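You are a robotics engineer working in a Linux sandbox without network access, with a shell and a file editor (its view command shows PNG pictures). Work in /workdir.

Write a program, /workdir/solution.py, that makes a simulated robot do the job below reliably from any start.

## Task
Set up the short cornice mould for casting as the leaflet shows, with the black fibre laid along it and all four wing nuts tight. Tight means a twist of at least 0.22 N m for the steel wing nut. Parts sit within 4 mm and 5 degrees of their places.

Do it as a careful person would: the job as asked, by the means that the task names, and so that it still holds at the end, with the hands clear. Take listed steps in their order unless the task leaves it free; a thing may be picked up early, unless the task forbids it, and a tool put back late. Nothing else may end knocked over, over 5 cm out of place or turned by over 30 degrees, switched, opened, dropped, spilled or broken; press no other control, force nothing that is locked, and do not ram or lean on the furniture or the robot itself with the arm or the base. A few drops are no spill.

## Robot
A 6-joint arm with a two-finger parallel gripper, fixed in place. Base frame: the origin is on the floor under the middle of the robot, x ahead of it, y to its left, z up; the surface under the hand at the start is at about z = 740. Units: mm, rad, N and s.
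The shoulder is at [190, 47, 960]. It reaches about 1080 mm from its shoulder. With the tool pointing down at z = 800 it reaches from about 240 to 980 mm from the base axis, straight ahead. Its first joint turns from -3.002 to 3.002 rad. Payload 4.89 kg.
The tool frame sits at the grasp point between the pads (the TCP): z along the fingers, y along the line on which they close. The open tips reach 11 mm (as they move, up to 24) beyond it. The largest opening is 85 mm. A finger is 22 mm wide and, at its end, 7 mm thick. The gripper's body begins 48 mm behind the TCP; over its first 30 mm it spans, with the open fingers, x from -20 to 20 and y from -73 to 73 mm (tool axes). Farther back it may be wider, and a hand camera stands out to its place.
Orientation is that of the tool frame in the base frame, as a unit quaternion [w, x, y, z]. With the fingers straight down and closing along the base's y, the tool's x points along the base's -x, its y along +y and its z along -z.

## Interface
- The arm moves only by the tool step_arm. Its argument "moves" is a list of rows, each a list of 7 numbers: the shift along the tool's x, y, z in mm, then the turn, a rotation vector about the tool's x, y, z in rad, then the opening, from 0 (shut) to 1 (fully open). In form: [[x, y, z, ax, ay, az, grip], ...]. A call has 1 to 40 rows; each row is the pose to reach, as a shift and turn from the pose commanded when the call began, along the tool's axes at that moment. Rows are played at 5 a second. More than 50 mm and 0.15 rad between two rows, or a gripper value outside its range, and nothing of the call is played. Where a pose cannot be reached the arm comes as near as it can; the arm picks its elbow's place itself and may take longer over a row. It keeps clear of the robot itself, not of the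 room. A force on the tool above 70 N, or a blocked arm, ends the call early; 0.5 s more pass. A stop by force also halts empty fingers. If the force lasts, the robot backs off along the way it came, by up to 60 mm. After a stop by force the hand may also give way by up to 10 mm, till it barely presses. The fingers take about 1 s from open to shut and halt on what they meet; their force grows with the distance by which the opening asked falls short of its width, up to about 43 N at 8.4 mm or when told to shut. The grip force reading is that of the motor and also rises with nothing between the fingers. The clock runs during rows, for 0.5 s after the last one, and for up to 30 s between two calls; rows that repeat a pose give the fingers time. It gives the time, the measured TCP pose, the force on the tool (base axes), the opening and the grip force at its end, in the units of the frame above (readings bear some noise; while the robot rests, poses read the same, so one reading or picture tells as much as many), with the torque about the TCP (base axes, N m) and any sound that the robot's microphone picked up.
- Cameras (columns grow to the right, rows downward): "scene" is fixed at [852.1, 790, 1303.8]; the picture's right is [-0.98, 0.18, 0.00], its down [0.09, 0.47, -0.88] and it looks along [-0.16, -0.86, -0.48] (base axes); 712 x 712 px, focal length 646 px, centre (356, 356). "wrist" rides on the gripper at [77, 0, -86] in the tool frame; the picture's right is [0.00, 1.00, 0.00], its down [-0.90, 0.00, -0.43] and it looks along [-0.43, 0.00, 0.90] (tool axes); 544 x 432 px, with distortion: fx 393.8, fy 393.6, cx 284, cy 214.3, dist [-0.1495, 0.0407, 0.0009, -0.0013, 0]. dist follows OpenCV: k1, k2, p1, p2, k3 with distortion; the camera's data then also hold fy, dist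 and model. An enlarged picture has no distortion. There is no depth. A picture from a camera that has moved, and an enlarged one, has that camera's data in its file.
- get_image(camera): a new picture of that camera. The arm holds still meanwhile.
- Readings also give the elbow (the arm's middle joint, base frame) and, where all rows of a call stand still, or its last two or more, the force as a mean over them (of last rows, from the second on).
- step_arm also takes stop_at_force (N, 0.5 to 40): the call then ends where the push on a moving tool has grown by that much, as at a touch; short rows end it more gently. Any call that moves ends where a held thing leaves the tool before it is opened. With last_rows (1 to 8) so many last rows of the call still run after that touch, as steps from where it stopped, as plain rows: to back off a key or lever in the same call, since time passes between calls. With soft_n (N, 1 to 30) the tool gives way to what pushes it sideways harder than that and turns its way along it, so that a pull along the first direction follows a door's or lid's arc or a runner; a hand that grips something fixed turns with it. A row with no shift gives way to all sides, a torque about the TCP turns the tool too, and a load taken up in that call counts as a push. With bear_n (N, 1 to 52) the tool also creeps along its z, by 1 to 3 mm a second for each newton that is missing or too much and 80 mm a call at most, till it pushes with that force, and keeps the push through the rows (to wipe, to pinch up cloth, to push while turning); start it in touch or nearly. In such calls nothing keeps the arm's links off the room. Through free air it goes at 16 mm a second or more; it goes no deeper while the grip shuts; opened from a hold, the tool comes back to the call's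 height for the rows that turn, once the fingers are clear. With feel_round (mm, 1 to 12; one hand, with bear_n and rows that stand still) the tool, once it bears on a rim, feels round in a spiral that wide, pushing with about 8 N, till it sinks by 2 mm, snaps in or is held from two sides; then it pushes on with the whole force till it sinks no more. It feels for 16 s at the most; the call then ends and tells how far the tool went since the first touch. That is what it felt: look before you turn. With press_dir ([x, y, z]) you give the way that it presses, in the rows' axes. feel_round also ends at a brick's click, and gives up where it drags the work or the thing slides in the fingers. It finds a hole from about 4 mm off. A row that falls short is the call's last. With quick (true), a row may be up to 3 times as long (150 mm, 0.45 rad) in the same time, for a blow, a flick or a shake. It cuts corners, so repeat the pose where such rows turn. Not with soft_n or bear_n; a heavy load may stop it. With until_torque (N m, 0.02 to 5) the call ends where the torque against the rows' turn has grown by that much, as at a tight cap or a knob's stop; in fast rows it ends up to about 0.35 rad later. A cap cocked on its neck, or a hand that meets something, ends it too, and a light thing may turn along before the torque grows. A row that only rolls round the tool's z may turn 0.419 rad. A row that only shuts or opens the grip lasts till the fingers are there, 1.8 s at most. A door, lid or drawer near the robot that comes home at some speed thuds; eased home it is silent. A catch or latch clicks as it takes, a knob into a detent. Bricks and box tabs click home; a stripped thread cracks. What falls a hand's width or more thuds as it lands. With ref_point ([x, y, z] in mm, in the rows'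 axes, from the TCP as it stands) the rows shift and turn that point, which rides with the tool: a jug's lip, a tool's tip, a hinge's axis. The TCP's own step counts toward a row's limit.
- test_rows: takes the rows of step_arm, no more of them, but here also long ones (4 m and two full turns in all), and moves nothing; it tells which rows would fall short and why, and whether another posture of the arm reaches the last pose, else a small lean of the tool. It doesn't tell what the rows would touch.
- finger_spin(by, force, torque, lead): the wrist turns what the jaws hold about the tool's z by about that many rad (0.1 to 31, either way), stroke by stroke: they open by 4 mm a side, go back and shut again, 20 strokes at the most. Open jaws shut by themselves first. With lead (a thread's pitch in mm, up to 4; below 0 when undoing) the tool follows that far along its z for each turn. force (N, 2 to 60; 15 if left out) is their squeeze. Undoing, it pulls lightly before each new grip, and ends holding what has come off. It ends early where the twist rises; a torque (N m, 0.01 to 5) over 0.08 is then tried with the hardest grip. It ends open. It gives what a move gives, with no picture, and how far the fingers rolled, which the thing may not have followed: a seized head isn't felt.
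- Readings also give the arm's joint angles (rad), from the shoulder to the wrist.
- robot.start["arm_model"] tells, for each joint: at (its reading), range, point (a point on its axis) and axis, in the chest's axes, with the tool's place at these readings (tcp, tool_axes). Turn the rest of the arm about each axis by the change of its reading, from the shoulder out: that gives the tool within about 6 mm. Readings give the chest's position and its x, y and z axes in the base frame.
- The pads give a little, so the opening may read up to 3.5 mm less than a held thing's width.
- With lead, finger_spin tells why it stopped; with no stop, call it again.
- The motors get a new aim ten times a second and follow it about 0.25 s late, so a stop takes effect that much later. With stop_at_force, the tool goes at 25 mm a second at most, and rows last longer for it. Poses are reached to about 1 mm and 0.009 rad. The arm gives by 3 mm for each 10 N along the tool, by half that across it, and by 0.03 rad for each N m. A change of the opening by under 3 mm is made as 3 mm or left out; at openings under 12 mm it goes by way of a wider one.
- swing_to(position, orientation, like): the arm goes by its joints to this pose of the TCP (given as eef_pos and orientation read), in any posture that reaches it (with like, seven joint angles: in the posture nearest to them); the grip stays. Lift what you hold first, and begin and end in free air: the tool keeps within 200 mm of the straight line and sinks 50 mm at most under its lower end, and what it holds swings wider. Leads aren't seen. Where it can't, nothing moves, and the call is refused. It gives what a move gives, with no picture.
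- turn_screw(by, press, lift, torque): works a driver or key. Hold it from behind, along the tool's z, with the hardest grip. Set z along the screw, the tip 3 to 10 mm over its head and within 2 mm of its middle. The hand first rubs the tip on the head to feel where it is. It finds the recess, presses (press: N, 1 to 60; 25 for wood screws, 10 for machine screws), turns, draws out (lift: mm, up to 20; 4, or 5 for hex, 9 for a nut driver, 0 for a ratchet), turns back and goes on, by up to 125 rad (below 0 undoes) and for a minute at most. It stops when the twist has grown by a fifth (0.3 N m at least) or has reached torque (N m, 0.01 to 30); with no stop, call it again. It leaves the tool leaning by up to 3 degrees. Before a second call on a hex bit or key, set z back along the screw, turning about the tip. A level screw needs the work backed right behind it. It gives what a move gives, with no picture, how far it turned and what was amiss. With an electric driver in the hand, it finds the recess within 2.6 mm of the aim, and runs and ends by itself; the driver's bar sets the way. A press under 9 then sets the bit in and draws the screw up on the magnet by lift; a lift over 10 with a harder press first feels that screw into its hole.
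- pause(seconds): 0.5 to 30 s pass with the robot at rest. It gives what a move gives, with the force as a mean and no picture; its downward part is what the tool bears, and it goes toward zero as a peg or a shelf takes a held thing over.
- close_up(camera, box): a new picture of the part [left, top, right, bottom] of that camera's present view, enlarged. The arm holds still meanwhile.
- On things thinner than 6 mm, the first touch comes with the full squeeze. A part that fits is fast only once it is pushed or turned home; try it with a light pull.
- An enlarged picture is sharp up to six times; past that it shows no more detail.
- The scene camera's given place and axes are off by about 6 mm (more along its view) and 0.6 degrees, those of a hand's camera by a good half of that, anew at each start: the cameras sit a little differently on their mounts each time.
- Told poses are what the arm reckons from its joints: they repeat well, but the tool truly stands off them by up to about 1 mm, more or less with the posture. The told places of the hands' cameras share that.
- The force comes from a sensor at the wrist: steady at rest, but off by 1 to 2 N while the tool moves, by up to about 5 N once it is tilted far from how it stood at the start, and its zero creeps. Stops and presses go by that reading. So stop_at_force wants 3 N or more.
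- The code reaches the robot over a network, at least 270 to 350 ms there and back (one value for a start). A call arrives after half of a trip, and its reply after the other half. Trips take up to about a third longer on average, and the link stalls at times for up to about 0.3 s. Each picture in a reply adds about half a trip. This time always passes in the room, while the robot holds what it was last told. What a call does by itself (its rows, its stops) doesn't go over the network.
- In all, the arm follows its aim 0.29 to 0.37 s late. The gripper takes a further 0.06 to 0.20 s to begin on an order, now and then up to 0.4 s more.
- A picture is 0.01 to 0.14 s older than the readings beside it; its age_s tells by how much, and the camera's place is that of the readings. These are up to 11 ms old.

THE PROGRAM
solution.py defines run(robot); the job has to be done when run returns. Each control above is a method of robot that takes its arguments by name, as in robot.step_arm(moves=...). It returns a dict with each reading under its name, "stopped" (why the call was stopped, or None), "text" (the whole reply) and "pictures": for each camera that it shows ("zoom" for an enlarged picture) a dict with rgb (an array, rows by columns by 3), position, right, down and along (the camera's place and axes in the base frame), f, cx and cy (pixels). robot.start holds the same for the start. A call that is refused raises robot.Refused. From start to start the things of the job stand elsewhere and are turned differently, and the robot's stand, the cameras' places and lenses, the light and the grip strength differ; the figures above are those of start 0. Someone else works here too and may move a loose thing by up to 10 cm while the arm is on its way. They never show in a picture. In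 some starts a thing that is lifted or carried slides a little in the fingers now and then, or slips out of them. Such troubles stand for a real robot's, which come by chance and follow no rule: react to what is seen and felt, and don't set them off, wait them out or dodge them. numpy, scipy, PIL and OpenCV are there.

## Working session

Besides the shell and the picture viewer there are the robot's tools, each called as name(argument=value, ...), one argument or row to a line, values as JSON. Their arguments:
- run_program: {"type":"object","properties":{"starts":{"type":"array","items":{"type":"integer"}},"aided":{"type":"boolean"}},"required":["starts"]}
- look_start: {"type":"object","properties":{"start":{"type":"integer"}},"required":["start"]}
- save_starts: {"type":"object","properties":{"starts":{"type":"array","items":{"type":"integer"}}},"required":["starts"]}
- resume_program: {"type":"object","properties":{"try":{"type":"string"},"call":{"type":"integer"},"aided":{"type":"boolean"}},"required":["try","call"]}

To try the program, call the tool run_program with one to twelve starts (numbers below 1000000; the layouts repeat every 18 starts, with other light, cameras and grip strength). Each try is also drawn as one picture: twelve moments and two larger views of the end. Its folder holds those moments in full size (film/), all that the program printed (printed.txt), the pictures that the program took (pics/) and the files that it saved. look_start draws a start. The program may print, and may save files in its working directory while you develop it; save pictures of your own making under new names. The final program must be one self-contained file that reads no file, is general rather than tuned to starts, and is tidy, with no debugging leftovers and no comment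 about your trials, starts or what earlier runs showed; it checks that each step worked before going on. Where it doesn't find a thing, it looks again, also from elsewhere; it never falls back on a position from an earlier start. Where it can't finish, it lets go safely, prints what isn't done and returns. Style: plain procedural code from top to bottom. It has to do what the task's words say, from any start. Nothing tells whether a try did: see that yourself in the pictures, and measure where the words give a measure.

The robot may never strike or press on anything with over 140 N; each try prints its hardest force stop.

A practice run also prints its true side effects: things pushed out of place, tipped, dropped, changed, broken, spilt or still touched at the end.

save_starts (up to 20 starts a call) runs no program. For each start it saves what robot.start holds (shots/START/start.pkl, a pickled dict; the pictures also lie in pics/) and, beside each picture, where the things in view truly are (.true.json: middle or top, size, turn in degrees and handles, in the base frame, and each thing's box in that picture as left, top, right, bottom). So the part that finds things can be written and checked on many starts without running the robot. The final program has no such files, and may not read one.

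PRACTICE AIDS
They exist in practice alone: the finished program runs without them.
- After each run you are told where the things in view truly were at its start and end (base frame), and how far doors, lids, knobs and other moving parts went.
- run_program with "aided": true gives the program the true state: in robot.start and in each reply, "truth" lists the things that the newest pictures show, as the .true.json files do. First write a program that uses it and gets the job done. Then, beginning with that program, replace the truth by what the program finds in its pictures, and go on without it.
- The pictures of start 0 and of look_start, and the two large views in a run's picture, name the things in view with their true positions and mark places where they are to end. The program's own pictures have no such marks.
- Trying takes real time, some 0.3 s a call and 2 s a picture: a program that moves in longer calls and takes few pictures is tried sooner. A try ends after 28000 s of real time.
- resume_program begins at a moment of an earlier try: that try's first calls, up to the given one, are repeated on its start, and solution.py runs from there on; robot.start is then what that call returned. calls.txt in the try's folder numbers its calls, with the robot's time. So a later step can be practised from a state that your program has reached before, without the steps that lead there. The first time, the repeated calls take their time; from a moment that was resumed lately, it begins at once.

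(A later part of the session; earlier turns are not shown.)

View /workdir/v/scenes0.png

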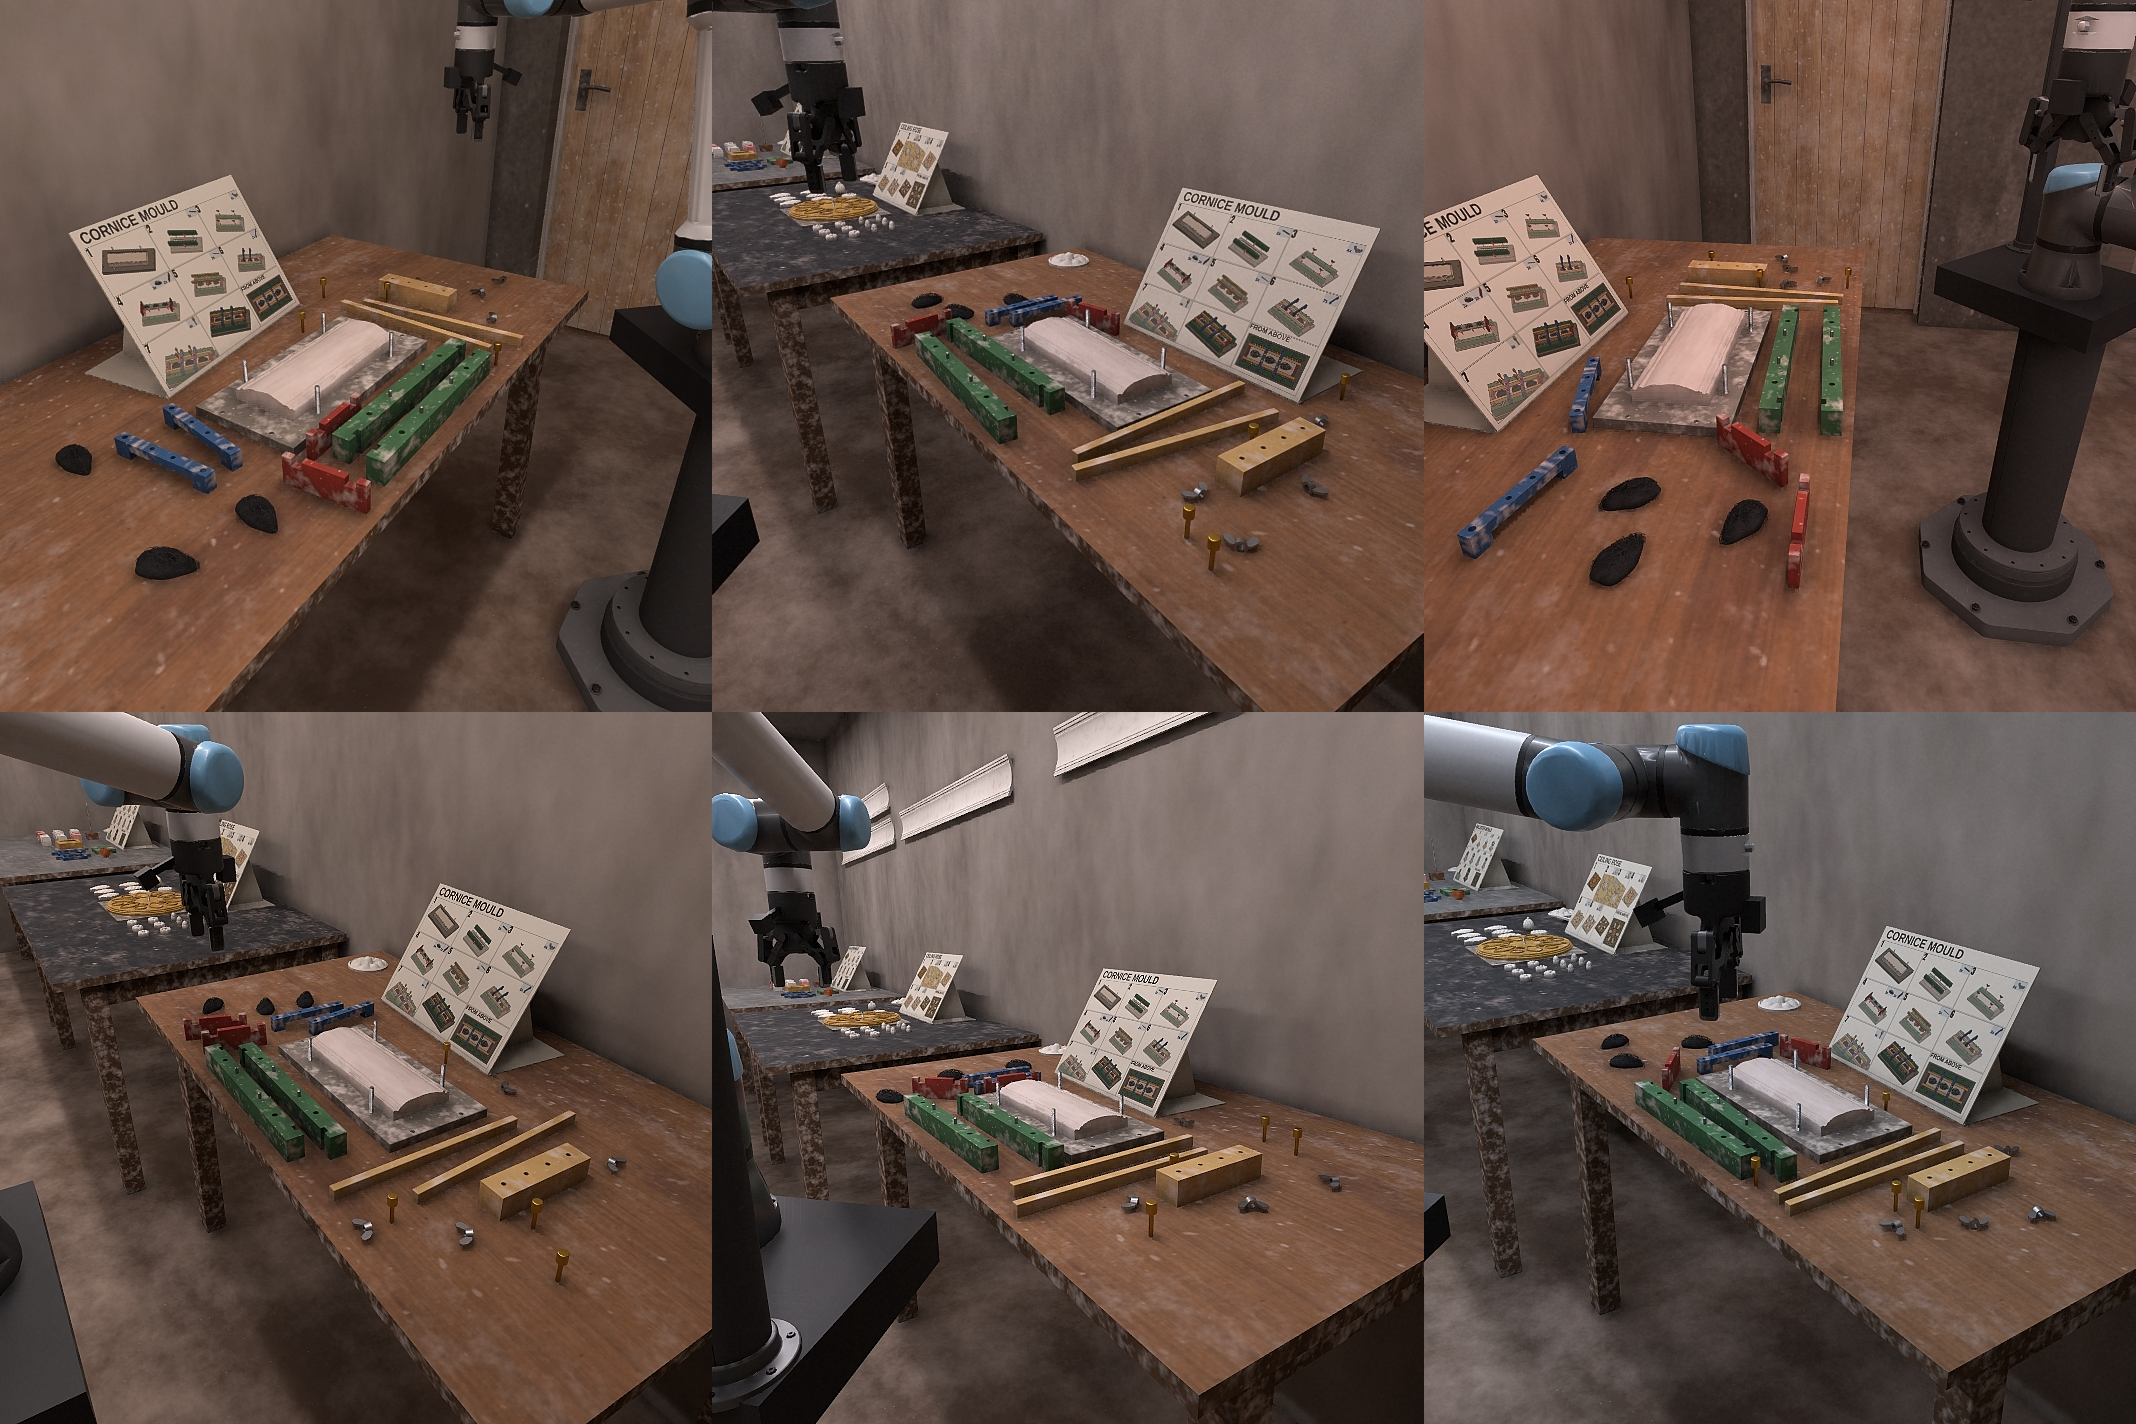

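View /workdir/v/scenes1.png

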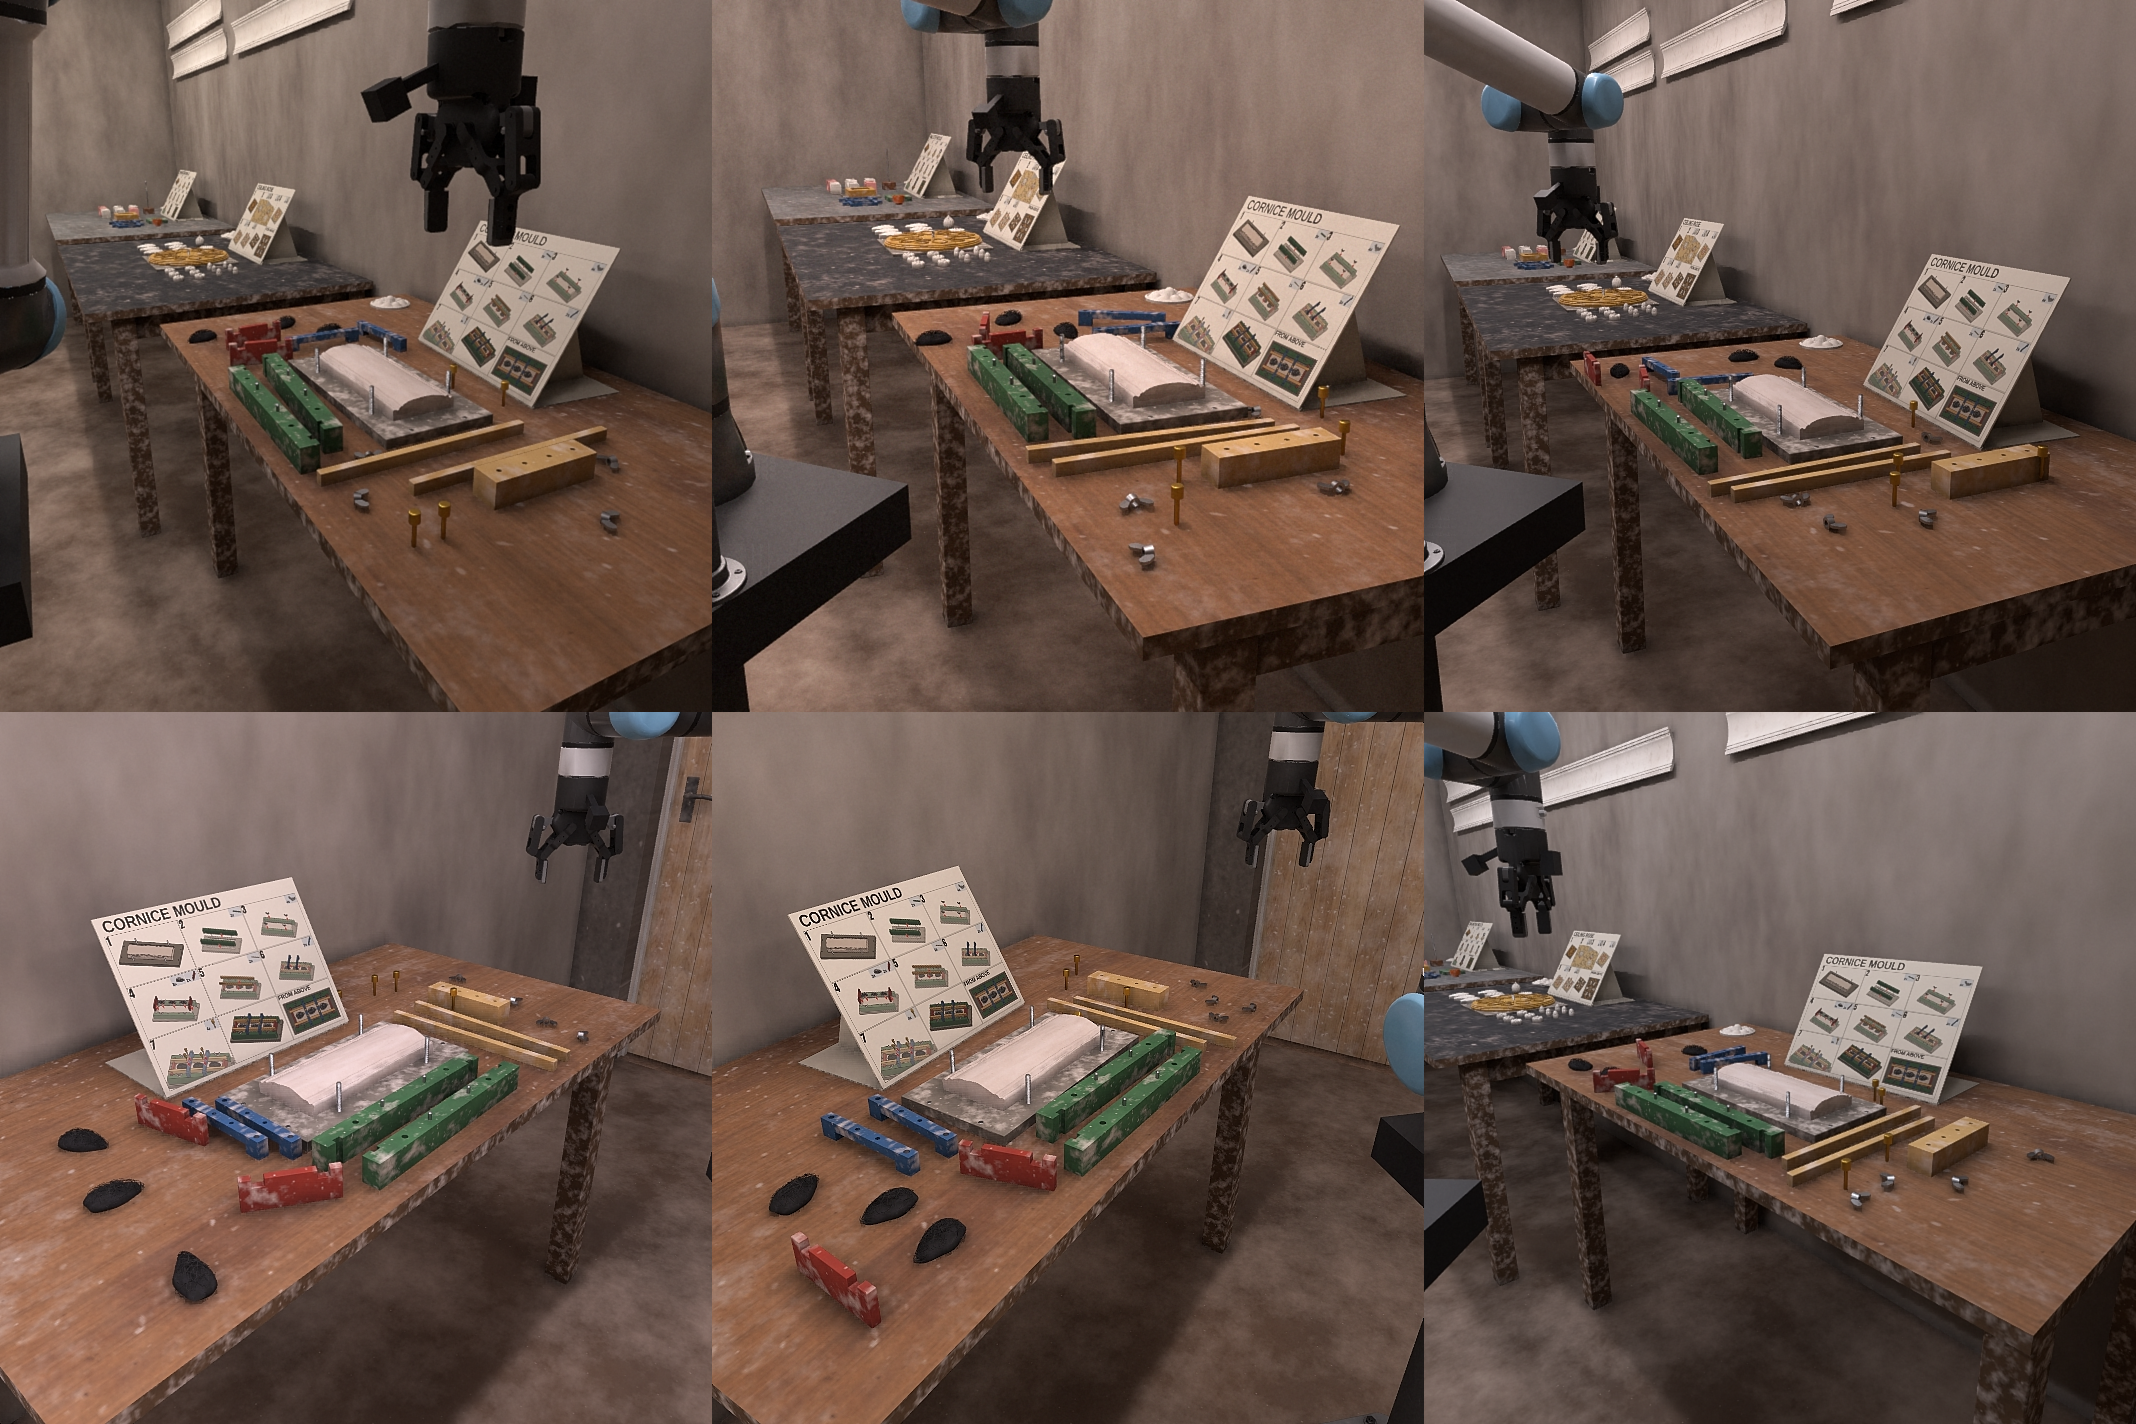

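View /workdir/v/scenes2.png

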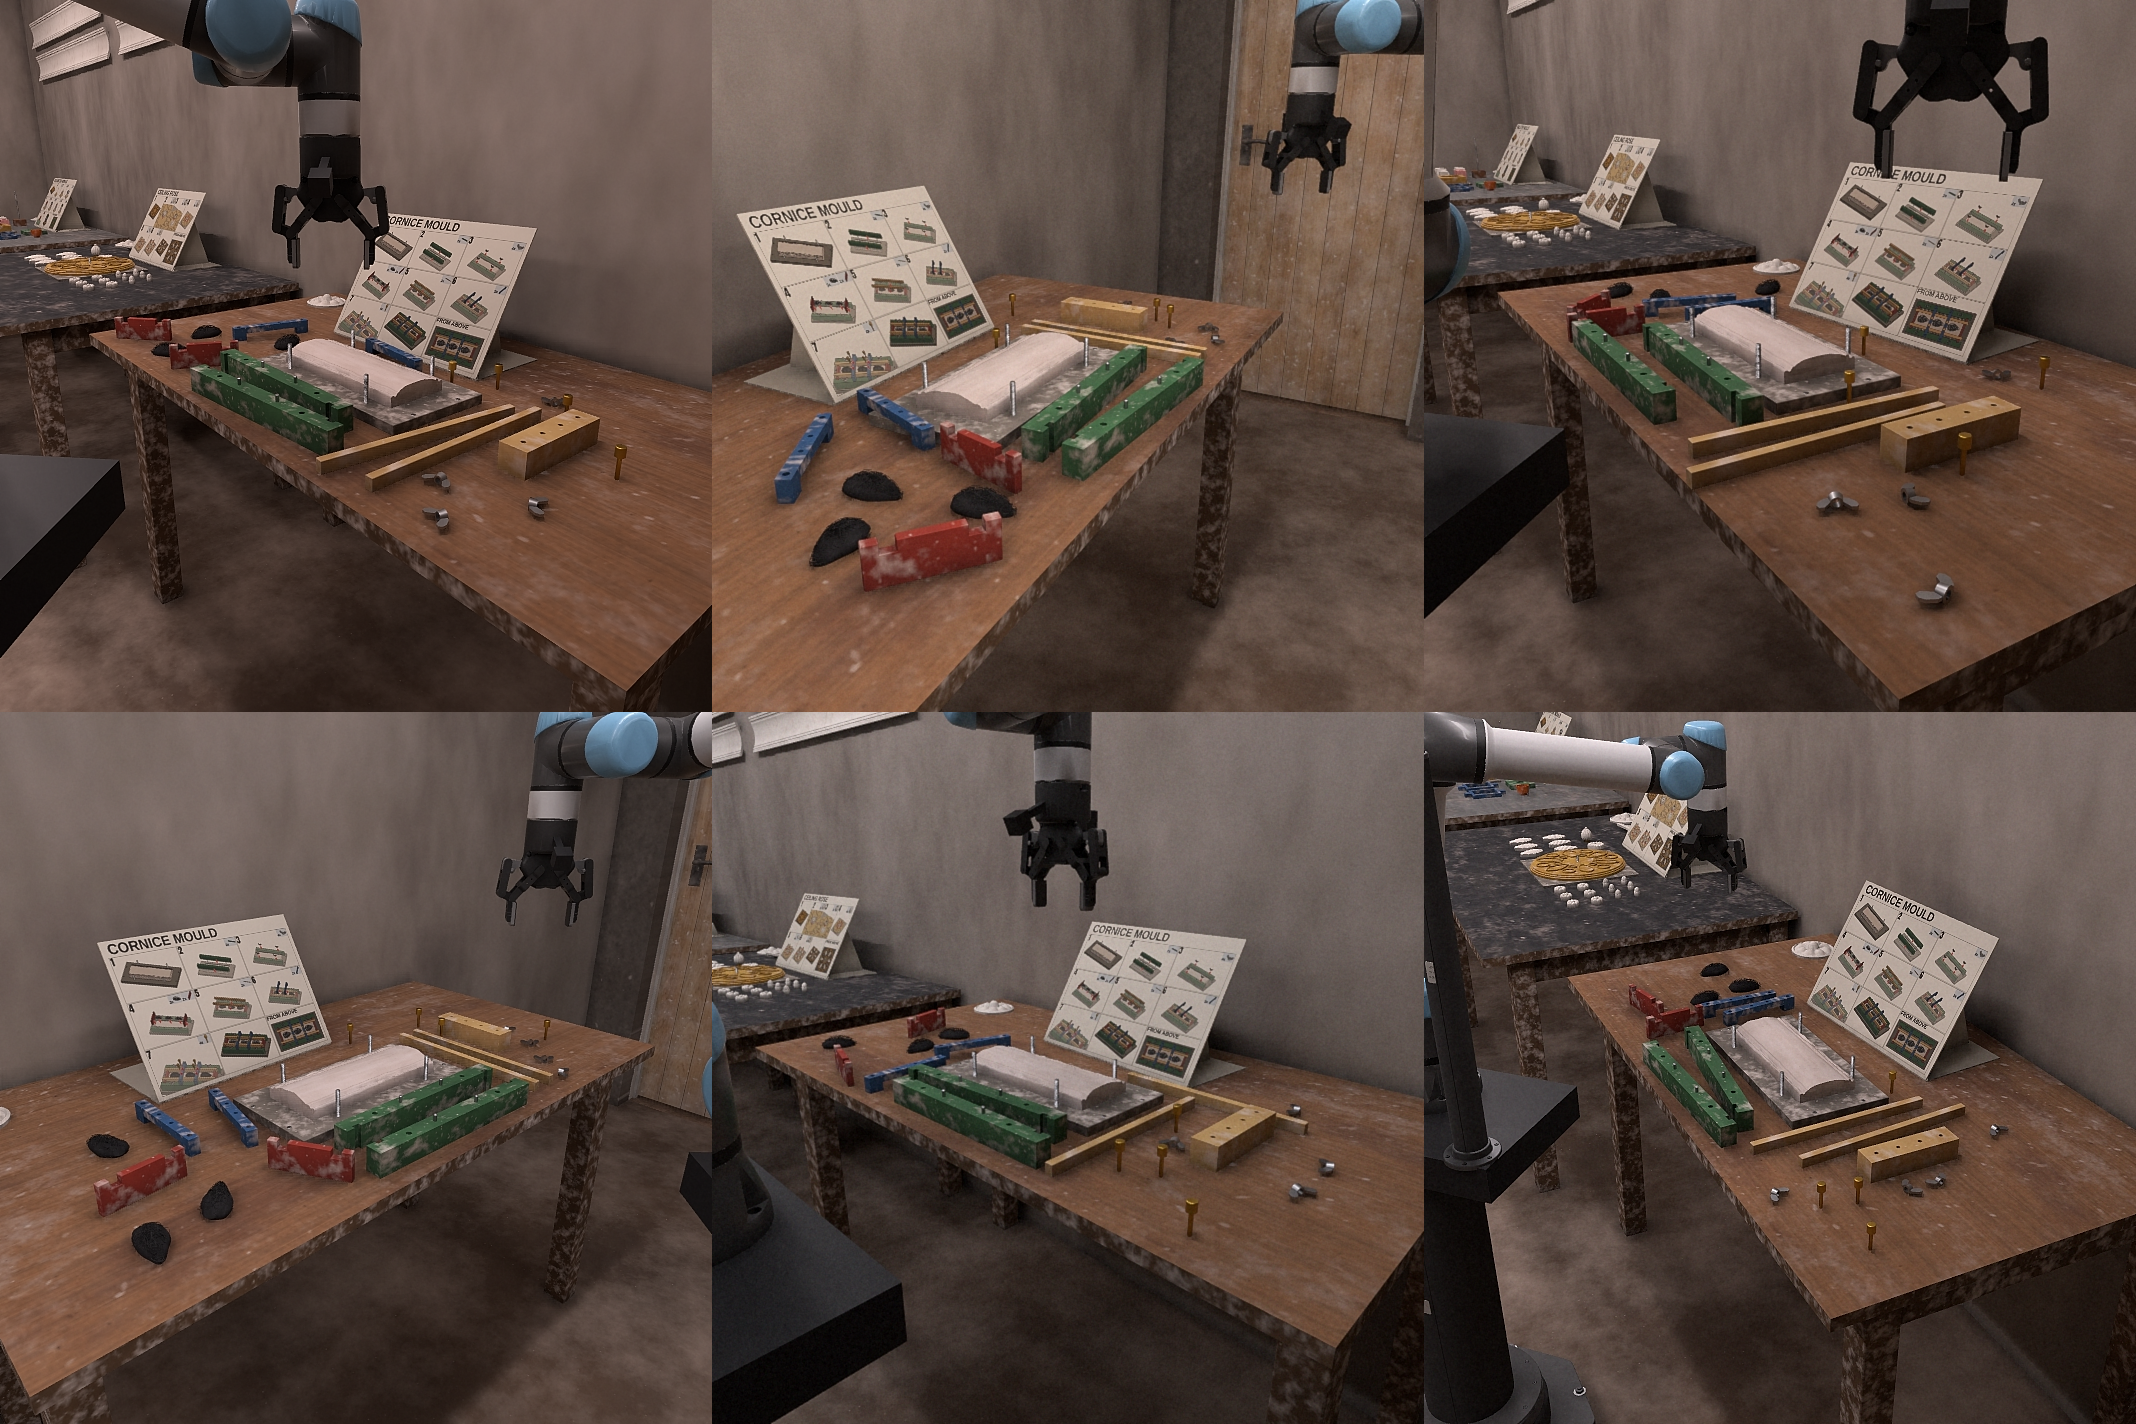

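View /workdir/v/wrists.png

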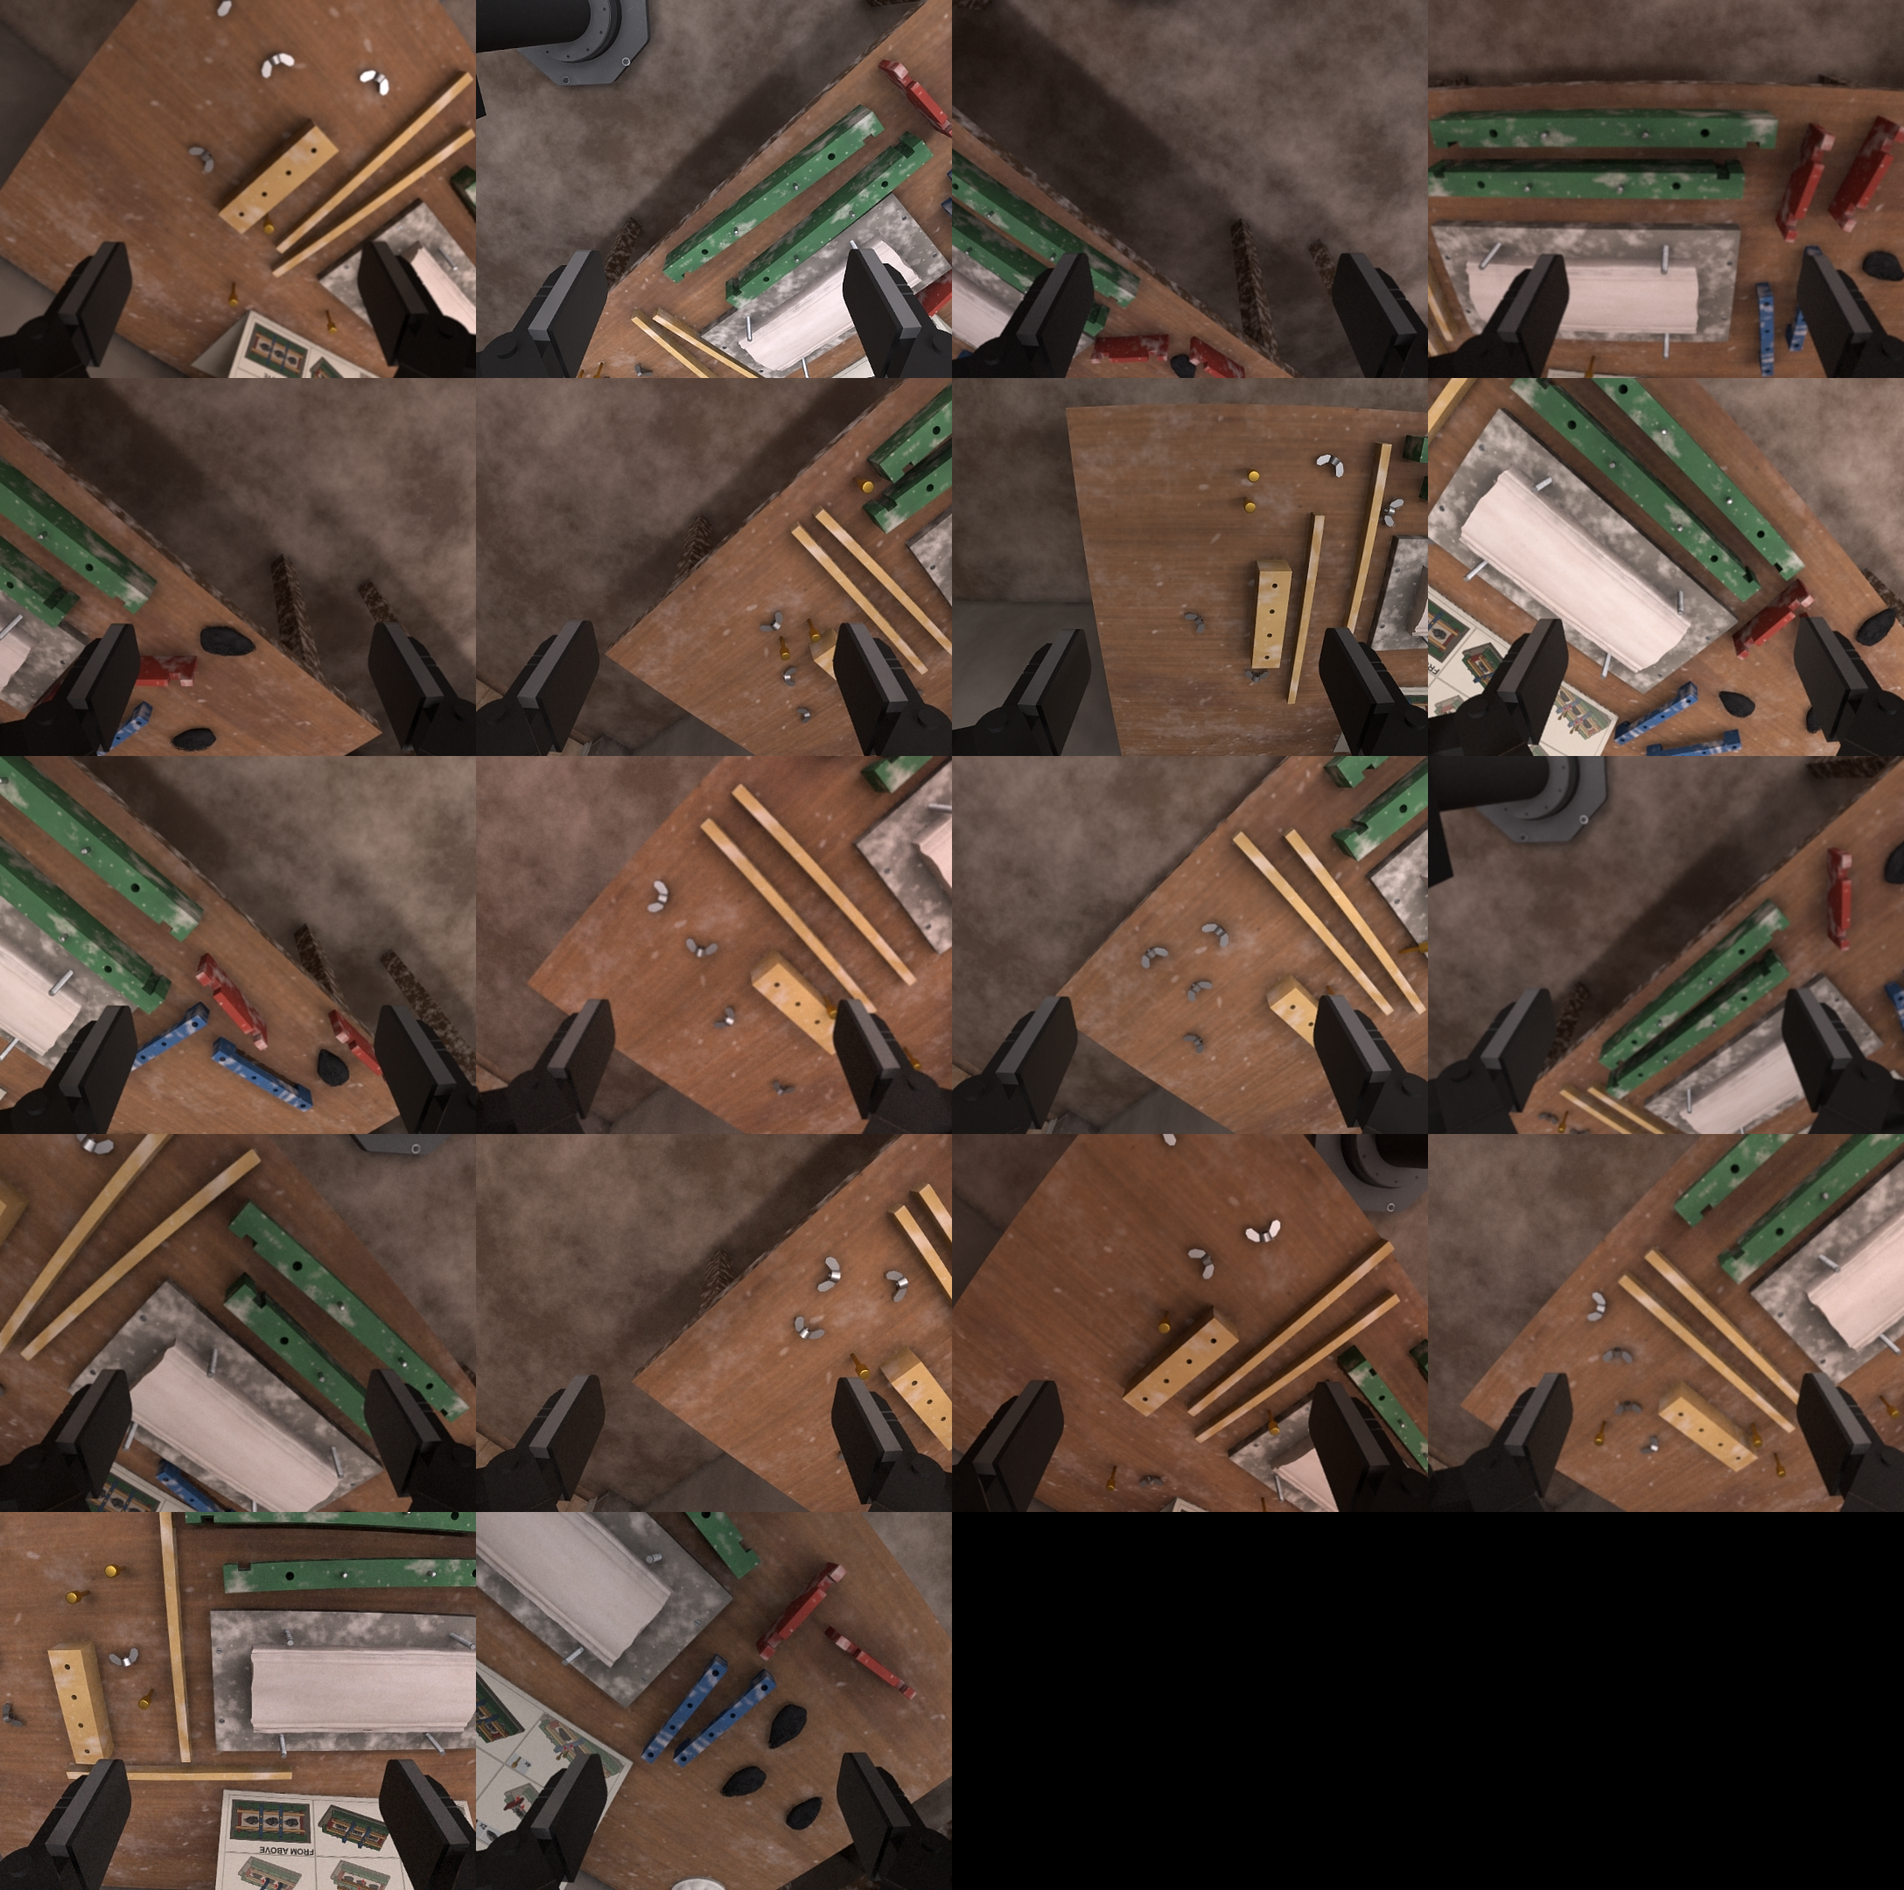

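```bash
cd /workdir && cat > solution.py <<'E'
import numpy as np
from PIL import Image
def run(robot):
    print(robot.start.keys())
    print(robot.start.get('truth'))
    print([m for m in dir(robot) if not m.startswith('_')])
    boxes=[[20,160,320,460]]
    for (x,y) in [(40,215),(100,200),(150,190),(60,270),(120,255),(175,240),(85,325),(140,305),(195,285)]:
        boxes.append([x,y,x+90,y+90])
    for i,b in enumerate(boxes):
        r=robot.close_up(camera='scene',box=b)
        print(r.keys(), r['text'], r['pictures']['zoom']['rgb'].shape)
        Image.fromarray(r['pictures']['zoom']['rgb']).save(f'leaf{i}.png')
E
python3 - <<'E'
import json,pickle
for i in range(18):
    d=pickle.load(open(f'/workdir/shots/{i}/start.pkl','rb'))
    print(i,d['eef_pos'],d['orientation'],d['joint angles'],d['chest position'],d['pictures']['scene']['position'],d['pictures']['wrist']['f'],d['pictures']['wrist']['dist'], d['pictures']['wrist']['position']-d['eef_pos'])
    names=set()
    for c in ('scene','wrist'):
        for t in json.load(open(f'/workdir/shots/{i}/pics/000_{c}.true.json'))['things']: names.add(t['name'])
    print(names)
E
```

```text
0 [379.5, -492.9, 1085.7] [0.0, 0.0, 1.0, 0.0] [-1.225, 0.197, 0.0, 1.499, 1.696, 1.571, -1.227] [0.0, -0.1, 959.9] [ 852.1  790.  1303.8] 393.8 [-0.1495  0.0407  0.0009 -0.0013  0.    ] [-76.5  -0.3  86.6]
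{'green side rule', 'red end stop', 'blue bridge', 'steel wing nut', 'pine lath', 'brass pin', 'fibre wad'}
1 [143.1, 462.3, 1097.4] [0.0, 0.0, 1.0, 0.0] [1.103, -0.093, 0.0, 1.775, 1.682, 1.571, 1.103] [0.1, 0.3, 960.3] [ 626.6 -397.1 1270.3] 393.8 [-0.1495  0.0407  0.0009 -0.0013  0.    ] [-77.    0.2  86.6]
{'green side rule', 'red end stop', 'blue bridge', 'steel wing nut', 'pine lath', 'brass pin', 'fibre wad'}
2 [399.9, 162.4, 1077.3] [0.001, 0.0, 1.0, 0.0] [0.082, -0.33, 0.0, 2.011, 1.681, 1.571, 0.082] [0.0, -0.0, 960.0] [1192.2  600.2 1265. ] 393.8 [-0.1495  0.0407  0.0009 -0.0013  0.    ] [-77.1   0.1  86.3]
{'green side rule', 'red end stop', 'blue bridge', 'steel wing nut', 'pine lath', 'brass pin', 'fibre wad'}
3 [495.0, 325.4, 1024.1] [0.0, 0.0, 1.0, 0.001] [0.393, 0.122, 0.0, 1.747, 1.871, 1.569, 0.391] [0.0, 0.1, 960.1] [ 183.7 -640.1 1317.4] 393.8 [-0.1495  0.0407  0.0009 -0.0013  0.    ] [-76.5  -0.6  86.9]
{'green side rule', 'red end stop', 'blue bridge', 'steel wing nut', 'pine lath', 'brass pin', 'fibre wad'}
4 [526.7, 191.9, 1022.7] [0.0, 0.0, 1.0, 0.0] [0.122, 0.031, 0.0, 1.85, 1.881, 1.571, 0.122] [-0.0, -0.1, 960.1] [-399.8 -494.2 1114.3] 393.8 [-0.1495  0.0407  0.0009 -0.0013  0.    ] [-76.6   0.   86.6]
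{'green side rule', 'red end stop', 'blue bridge', 'steel wing nut', 'pine lath', 'brass pin', 'fibre wad'}
5 [537.6, 168.8, 1079.5] [0.0, 0.0, 1.0, 0.0] [0.072, 0.003, 0.0, 1.73, 1.733, 1.571, 0.072] [0.0, 0.1, 959.8] [ 784.6 -741.3 1360.9] 393.8 [-0.1495  0.0407  0.0009 -0.0013  0.    ] [-76.8   0.   86.7]
{'green side rule', 'red end stop', 'blue bridge', 'steel wing nut', 'pine lath', 'brass pin', 'fibre wad'}
6 [555.8, -329.7, 1107.2] [0.0, 0.0, 1.0, 0.0] [-0.813, 0.211, 0.0, 1.428, 1.639, 1.571, -0.813] [-0.1, 0.1, 960.1] [ 226.6 -771.5 1174.2] 393.8 [-0.1495  0.0407  0.0009 -0.0013  0.    ] [-77.2  -0.1  86.4]
{'green side rule', 'red end stop', 'blue bridge', 'steel wing nut', 'pine lath', 'brass pin', 'fibre wad'}
7 [605.1, -113.8, 1063.9] [0.0, -0.001, 1.0, 0.0] [-0.449, 0.133, 0.0, 1.632, 1.763, 1.571, -0.45] [-0.1, 0.1, 960.0] [-565.2 -748.8 1200. ] 393.8 [-0.1495  0.0407  0.0009 -0.0013  0.    ] [-76.7  -0.3  86.7]
{'green side rule', 'red end stop', 'blue bridge', 'steel wing nut', 'pine lath', 'brass pin', 'fibre wad'}
8 [558.6, 42.1, 1028.2] [0.0, 0.0, 1.0, 0.0] [-0.187, 0.017, 0.0, 1.85, 1.868, 1.571, -0.187] [0.2, -0.0, 960.0] [-633.9 -767.9 1164.6] 393.8 [-0.1495  0.0407  0.0009 -0.0013  0.    ] [-76.8   0.1  86.6]
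{'green side rule', 'red end stop', 'blue bridge', 'steel wing nut', 'pine lath', 'brass pin', 'fibre wad'}
9 [544.4, 232.4, 1054.1] [0.001, 0.0, 1.0, 0.0] [0.195, 0.089, 0.0, 1.705, 1.796, 1.571, 0.195] [-0.1, -0.1, 959.9] [-590.3  635.1 1297.1] 393.8 [-0.1495  0.0407  0.0009 -0.0013  0.    ] [-76.8  -0.2  86.6]
{'green side rule', 'red end stop', 'blue bridge', 'steel wing nut', 'pine lath', 'brass pin', 'fibre wad'}
10 [532.6, 136.3, 1067.7] [0.0, 0.0, 1.0, 0.0] [0.003, -0.028, 0.0, 1.791, 1.763, 1.571, 0.003] [0.1, 0.1, 959.9] [-518.   710.2 1279.4] 393.8 [-0.1495  0.0407  0.0009 -0.0013  0.    ] [-76.7  -0.1  86.5]
{'green side rule', 'red end stop', 'blue bridge', 'steel wing nut', 'pine lath', 'brass pin', 'fibre wad'}
11 [127.9, 438.0, 1095.0] [0.0, 0.001, 1.0, 0.0] [1.11, -0.159, 0.0, 1.84, 1.681, 1.571, 1.112] [-0.0, -0.1, 960.0] [ 562.5 -523.3 1151.1] 393.8 [-0.1495  0.0407  0.0009 -0.0013  0.    ] [-76.9  -0.3  86.5]
{'green side rule', 'red end stop', 'blue bridge', 'steel wing nut', 'pine lath', 'brass pin', 'fibre wad'}
12 [344.4, -439.6, 1004.7] [0.0, 0.0, 1.0, 0.0] [-1.255, 0.091, 0.0, 1.836, 1.927, 1.571, -1.257] [0.0, -0.0, 960.0] [-442.5 -546.8 1127.2] 393.8 [-0.1495  0.0407  0.0009 -0.0013  0.    ] [-76.8  -0.5  86.6]
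{'green side rule', 'red end stop', 'blue bridge', 'steel wing nut', 'pine lath', 'brass pin', 'fibre wad'}
13 [569.2, 98.5, 1020.6] [-0.001, 0.0, 1.0, 0.0] [-0.07, 0.068, 0.0, 1.817, 1.883, 1.571, -0.07] [0.0, -0.1, 960.1] [-504.4  838.1 1162.7] 393.8 [-0.1495  0.0407  0.0009 -0.0013  0.    ] [-76.9   0.3  86.6]
{'green side rule', 'red end stop', 'blue bridge', 'steel wing nut', 'pine lath', 'brass pin', 'fibre wad'}
14 [171.4, -575.8, 1066.3] [0.0, 0.001, 1.0, 0.0] [-1.611, 0.201, 0.0, 1.545, 1.745, 1.571, -1.609] [0.2, -0.1, 959.9] [-464.6 -603.6 1116.9] 393.8 [-0.1495  0.0407  0.0009 -0.0013  0.    ] [-76.9  -0.1  86.2]
{'green side rule', 'red end stop', 'blue bridge', 'steel wing nut', 'pine lath', 'brass pin', 'fibre wad'}
15 [450.1, 294.1, 1060.1] [0.0, -0.001, 1.0, 0.001] [0.367, -0.031, 0.0, 1.815, 1.784, 1.569, 0.367] [-0.0, -0.2, 960.1] [-582.3  557.5 1231.7] 393.8 [-0.1495  0.0407  0.0009 -0.0013  0.    ] [-76.8   0.1  86.6]
{'green side rule', 'red end stop', 'blue bridge', 'steel wing nut', 'pine lath', 'brass pin', 'fibre wad'}
16 [583.2, -1.0, 1092.0] [0.001, 0.0, 1.0, 0.0] [-0.26, 0.038, 0.0, 1.662, 1.702, 1.569, -0.262] [0.0, -0.1, 959.9] [ -68.  -630.4 1153.2] 393.8 [-0.1495  0.0407  0.0009 -0.0013  0.    ] [-77.2   0.   86.4]
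{'green side rule', 'red end stop', 'blue bridge', 'steel wing nut', 'pine lath', 'brass pin', 'fibre wad'}
17 [536.3, -323.4, 1070.1] [0.0, 0.0, 1.0, 0.0] [-0.831, 0.175, 0.0, 1.567, 1.742, 1.571, -0.831] [0.0, -0.0, 959.8] [-1159.9 -1044.1  1651.8] 393.8 [-0.1495  0.0407  0.0009 -0.0013  0.    ] [-76.7  -0.4  86.5]
{'green side rule', 'red end stop', 'blue bridge', 'steel wing nut', 'pine lath', 'brass pin', 'fibre wad'}
```

run_program(
  starts=[13],
  aided=true,
)

```text
start 13: the program ran to its end; ended at 9 s after 10 calls; force stops 0; side effects: none; picture: runs/002_start13/film.png
truly, at the start (base frame, mm): green side rule middle [319.0, 481.0, 767.0], turned 131.0 degrees; red end stop middle [68.0, 793.0, 764.0], turned 6.0 degrees; pine lath middle [629.0, 425.0, 750.0], turned 45.0 degrees; blue bridge middle [397.0, 808.0, 757.0], turned -64.0 degrees; green side rule middle [389.0, 529.0, 767.0], turned -43.0 degrees; red end stop middle [241.0, 719.0, 764.0], turned 122.0 degrees; pine lath middle [653.0, 401.0, 750.0], turned 45.0 degrees; blue bridge middle [320.0, 915.0, 755.0], turned 77.0 degrees; fibre wad middle [162.0, 729.0, 749.0], turned -127.0 degrees; fibre wad middle [231.0, 841.0, 749.0], turned -130.0 degrees; fibre wad middle [134.0, 879.0, 749.0], turned 140.0 degrees; brass pin middle [653.0, 618.0, 763.0], turned 142.0 degrees; brass pin middle [712.0, 264.0, 763.0], turned 4.0 degrees; brass pin middle [878.0, 540.0, 763.0], turned 35.0 degrees; brass pin middle [763.0, 270.0, 763.0], turned -160.0 degrees; steel wing nut middle [605.0, 217.0, 748.0], turned -9.0 degrees
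truly, at the end (base frame, mm): green side rule middle [319.0, 481.0, 767.0], turned 131.0 degrees; red end stop middle [68.0, 793.0, 764.0], turned 6.0 degrees; pine lath middle [629.0, 425.0, 750.0], turned 45.0 degrees; blue bridge middle [397.0, 808.0, 757.0], turned -64.0 degrees; green side rule middle [389.0, 529.0, 767.0], turned -43.0 degrees; red end stop middle [241.0, 719.0, 764.0], turned 122.0 degrees; pine lath middle [653.0, 401.0, 750.0], turned 45.0 degrees; blue bridge middle [320.0, 915.0, 755.0], turned 77.0 degrees; fibre wad middle [162.0, 729.0, 749.0], turned -127.0 degrees; fibre wad middle [231.0, 841.0, 749.0], turned -130.0 degrees; fibre wad middle [134.0, 879.0, 749.0], turned 140.0 degrees; brass pin middle [653.0, 618.0, 763.0], turned 142.0 degrees; brass pin middle [712.0, 264.0, 763.0], turned 4.0 degrees; brass pin middle [878.0, 540.0, 763.0], turned 35.0 degrees; brass pin middle [763.0, 270.0, 763.0], turned -160.0 degrees; steel wing nut middle [605.0, 217.0, 748.0], turned -9.0 degrees
 'foot_top_z': [740.0, 759.0]}, {'name': 'fibre wad', 'centre': [134.0, 879.0, 749.0], 'size': [74.0, 38.0, 19.0], 'yaw': 140.0, 'tilt': 0, 'foot_top_z': [740.0, 759.0]}, {'name': 'brass pin', 'centre': [653.0, 618.0, 763.0], 'size': [14.0, 14.0, 47.0], 'yaw': 142.0, 'tilt': 0, 'foot_top_z': [740.0, 787.0]}, {'name': 'brass pin', 'centre': [712.0, 264.0, 763.0], 'size': [14.0, 14.0, 47.0], 'yaw': 4.0, 'tilt': 0, 'foot_top_z': [740.0, 787.0]}, {'name': 'brass pin', 'centre': [878.0, 540.0, 763.0], 'size': [14.0, 14.0, 47.0], 'yaw': 35.0, 'tilt': 0, 'foot_top_z': [740.0, 787.0]}, {'name': 'brass pin', 'centre': [763.0, 270.0, 763.0], 'size': [14.0, 14.0, 47.0], 'yaw': -160.0, 'tilt': 0, 'foot_top_z': [740.0, 787.0]}, {'name': 'steel wing nut', 'centre':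 [605.0, 217.0, 748.0], 'size': [41.0, 15.0, 19.0], 'yaw': -9.0, 'tilt': 90, 'foot_top_z': [740.0, 755.0]}]
['Refused', 'start']
dict_keys(['stopped', 'text', '2.37 times; it has an f, cx and cy of its own', 'truth', 'pictures']) 2.37 times; it has an f, cx and cy of its own (712, 712, 3)
dict_keys(['stopped', 'text', '7.91 times; it has an f, cx and cy of its own', 'truth', 'pictures']) 7.91 times; it has an f, cx and cy of its own (712, 712, 3)
dict_keys(['stopped', 'text', '7.91 times; it has an f, cx and cy of its own', 'truth', 'pictures']) 7.91 times; it has an f, cx and cy of its own (712, 712, 3)
dict_keys(['stopped', 'text', '7.91 times; it has an f, cx and cy of its own', 'truth', 'pictures']) 7.91 times; it has an f, cx and cy of its own (712, 712, 3)
dict_keys(['stopped', 'text', '7.91 times; it has an f, cx and cy of its own', 'truth', 'pictures']) 7.91 times; it has an f, cx and cy of its own (712, 712, 3)
dict_keys(['stopped', 'text', '7.91 times; it has an f, cx and cy of its own', 'truth', 'pictures']) 7.91 times; it has an f, cx and cy of its own (712, 712, 3)
dict_keys(['stopped', 'text', '7.91 times; it has an f, cx and cy of its own', 'truth', 'pictures']) 7.91 times; it has an f, cx and cy of its own (712, 712, 3)
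dict_keys(['stopped', 'text', '7.91 times; it has an f, cx and cy of its own', 'truth', 'pictures']) 7.91 times; it has an f, cx and cy of its own (712, 712, 3)
dict_keys(['stopped', 'text', '7.91 times; it has an f, cx and cy of its own', 'truth', 'pictures']) 7.91 times; it has an f, cx and cy of its own (712, 712, 3)
dict_keys(['stopped', 'text', '7.91 times; it has an f, cx and cy of its own', 'truth', 'pictures']) 7.91 times; it has an f, cx and cy of its own (712, 712, 3)
```

```bash
cd /workdir && ls -R runs/002_start13 | head -60; cat runs/002_start13/calls.txt; python3 -c "
from PIL import Image
M=Image.new('RGB',(712*3,712*3))
for i in range(9):
    M.paste(Image.open(f'runs/002_start13/leaf{i+1}.png'),((i%3)*712,(i//3)*712))
M.save('v/leaf.png')"
```

```text
runs/002_start13:
calls.txt
film
film.png
leaf0.png
leaf1.png
leaf2.png
leaf3.png
leaf4.png
leaf5.png
leaf6.png
leaf7.png
leaf8.png
leaf9.png
pics
printed.txt
solution.py

runs/002_start13/film:
00_0s.png
01_0s.png
02_0s.png
03_6s.png
04_6s.png
05_6s.png
06_6s.png
07_6s.png
08_6s.png
09_9s.png
10_9s.png
11_9s.png

runs/002_start13/pics:
000_scene.json
000_scene.png
000_wrist.json
000_wrist.png
001_zoom.json
001_zoom.png
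002_zoom.json
002_zoom.png
003_zoom.json
003_zoom.png
004_zoom.json
004_zoom.png
005_zoom.json
005_zoom.png
006_zoom.json
006_zoom.png
007_zoom.json
007_zoom.png
009_zoom.json
009_zoom.png
010_zoom.json
010_zoom.png
011_zoom.json
011_zoom.png
1 0.2 s close_up
2 1.1 s close_up
3 2.0 s close_up
4 2.9 s close_up
5 3.8 s close_up
6 4.8 s close_up
7 5.8 s close_up
8 6.6 s close_up
9 7.5 s close_up
10 8.4 s close_up
```

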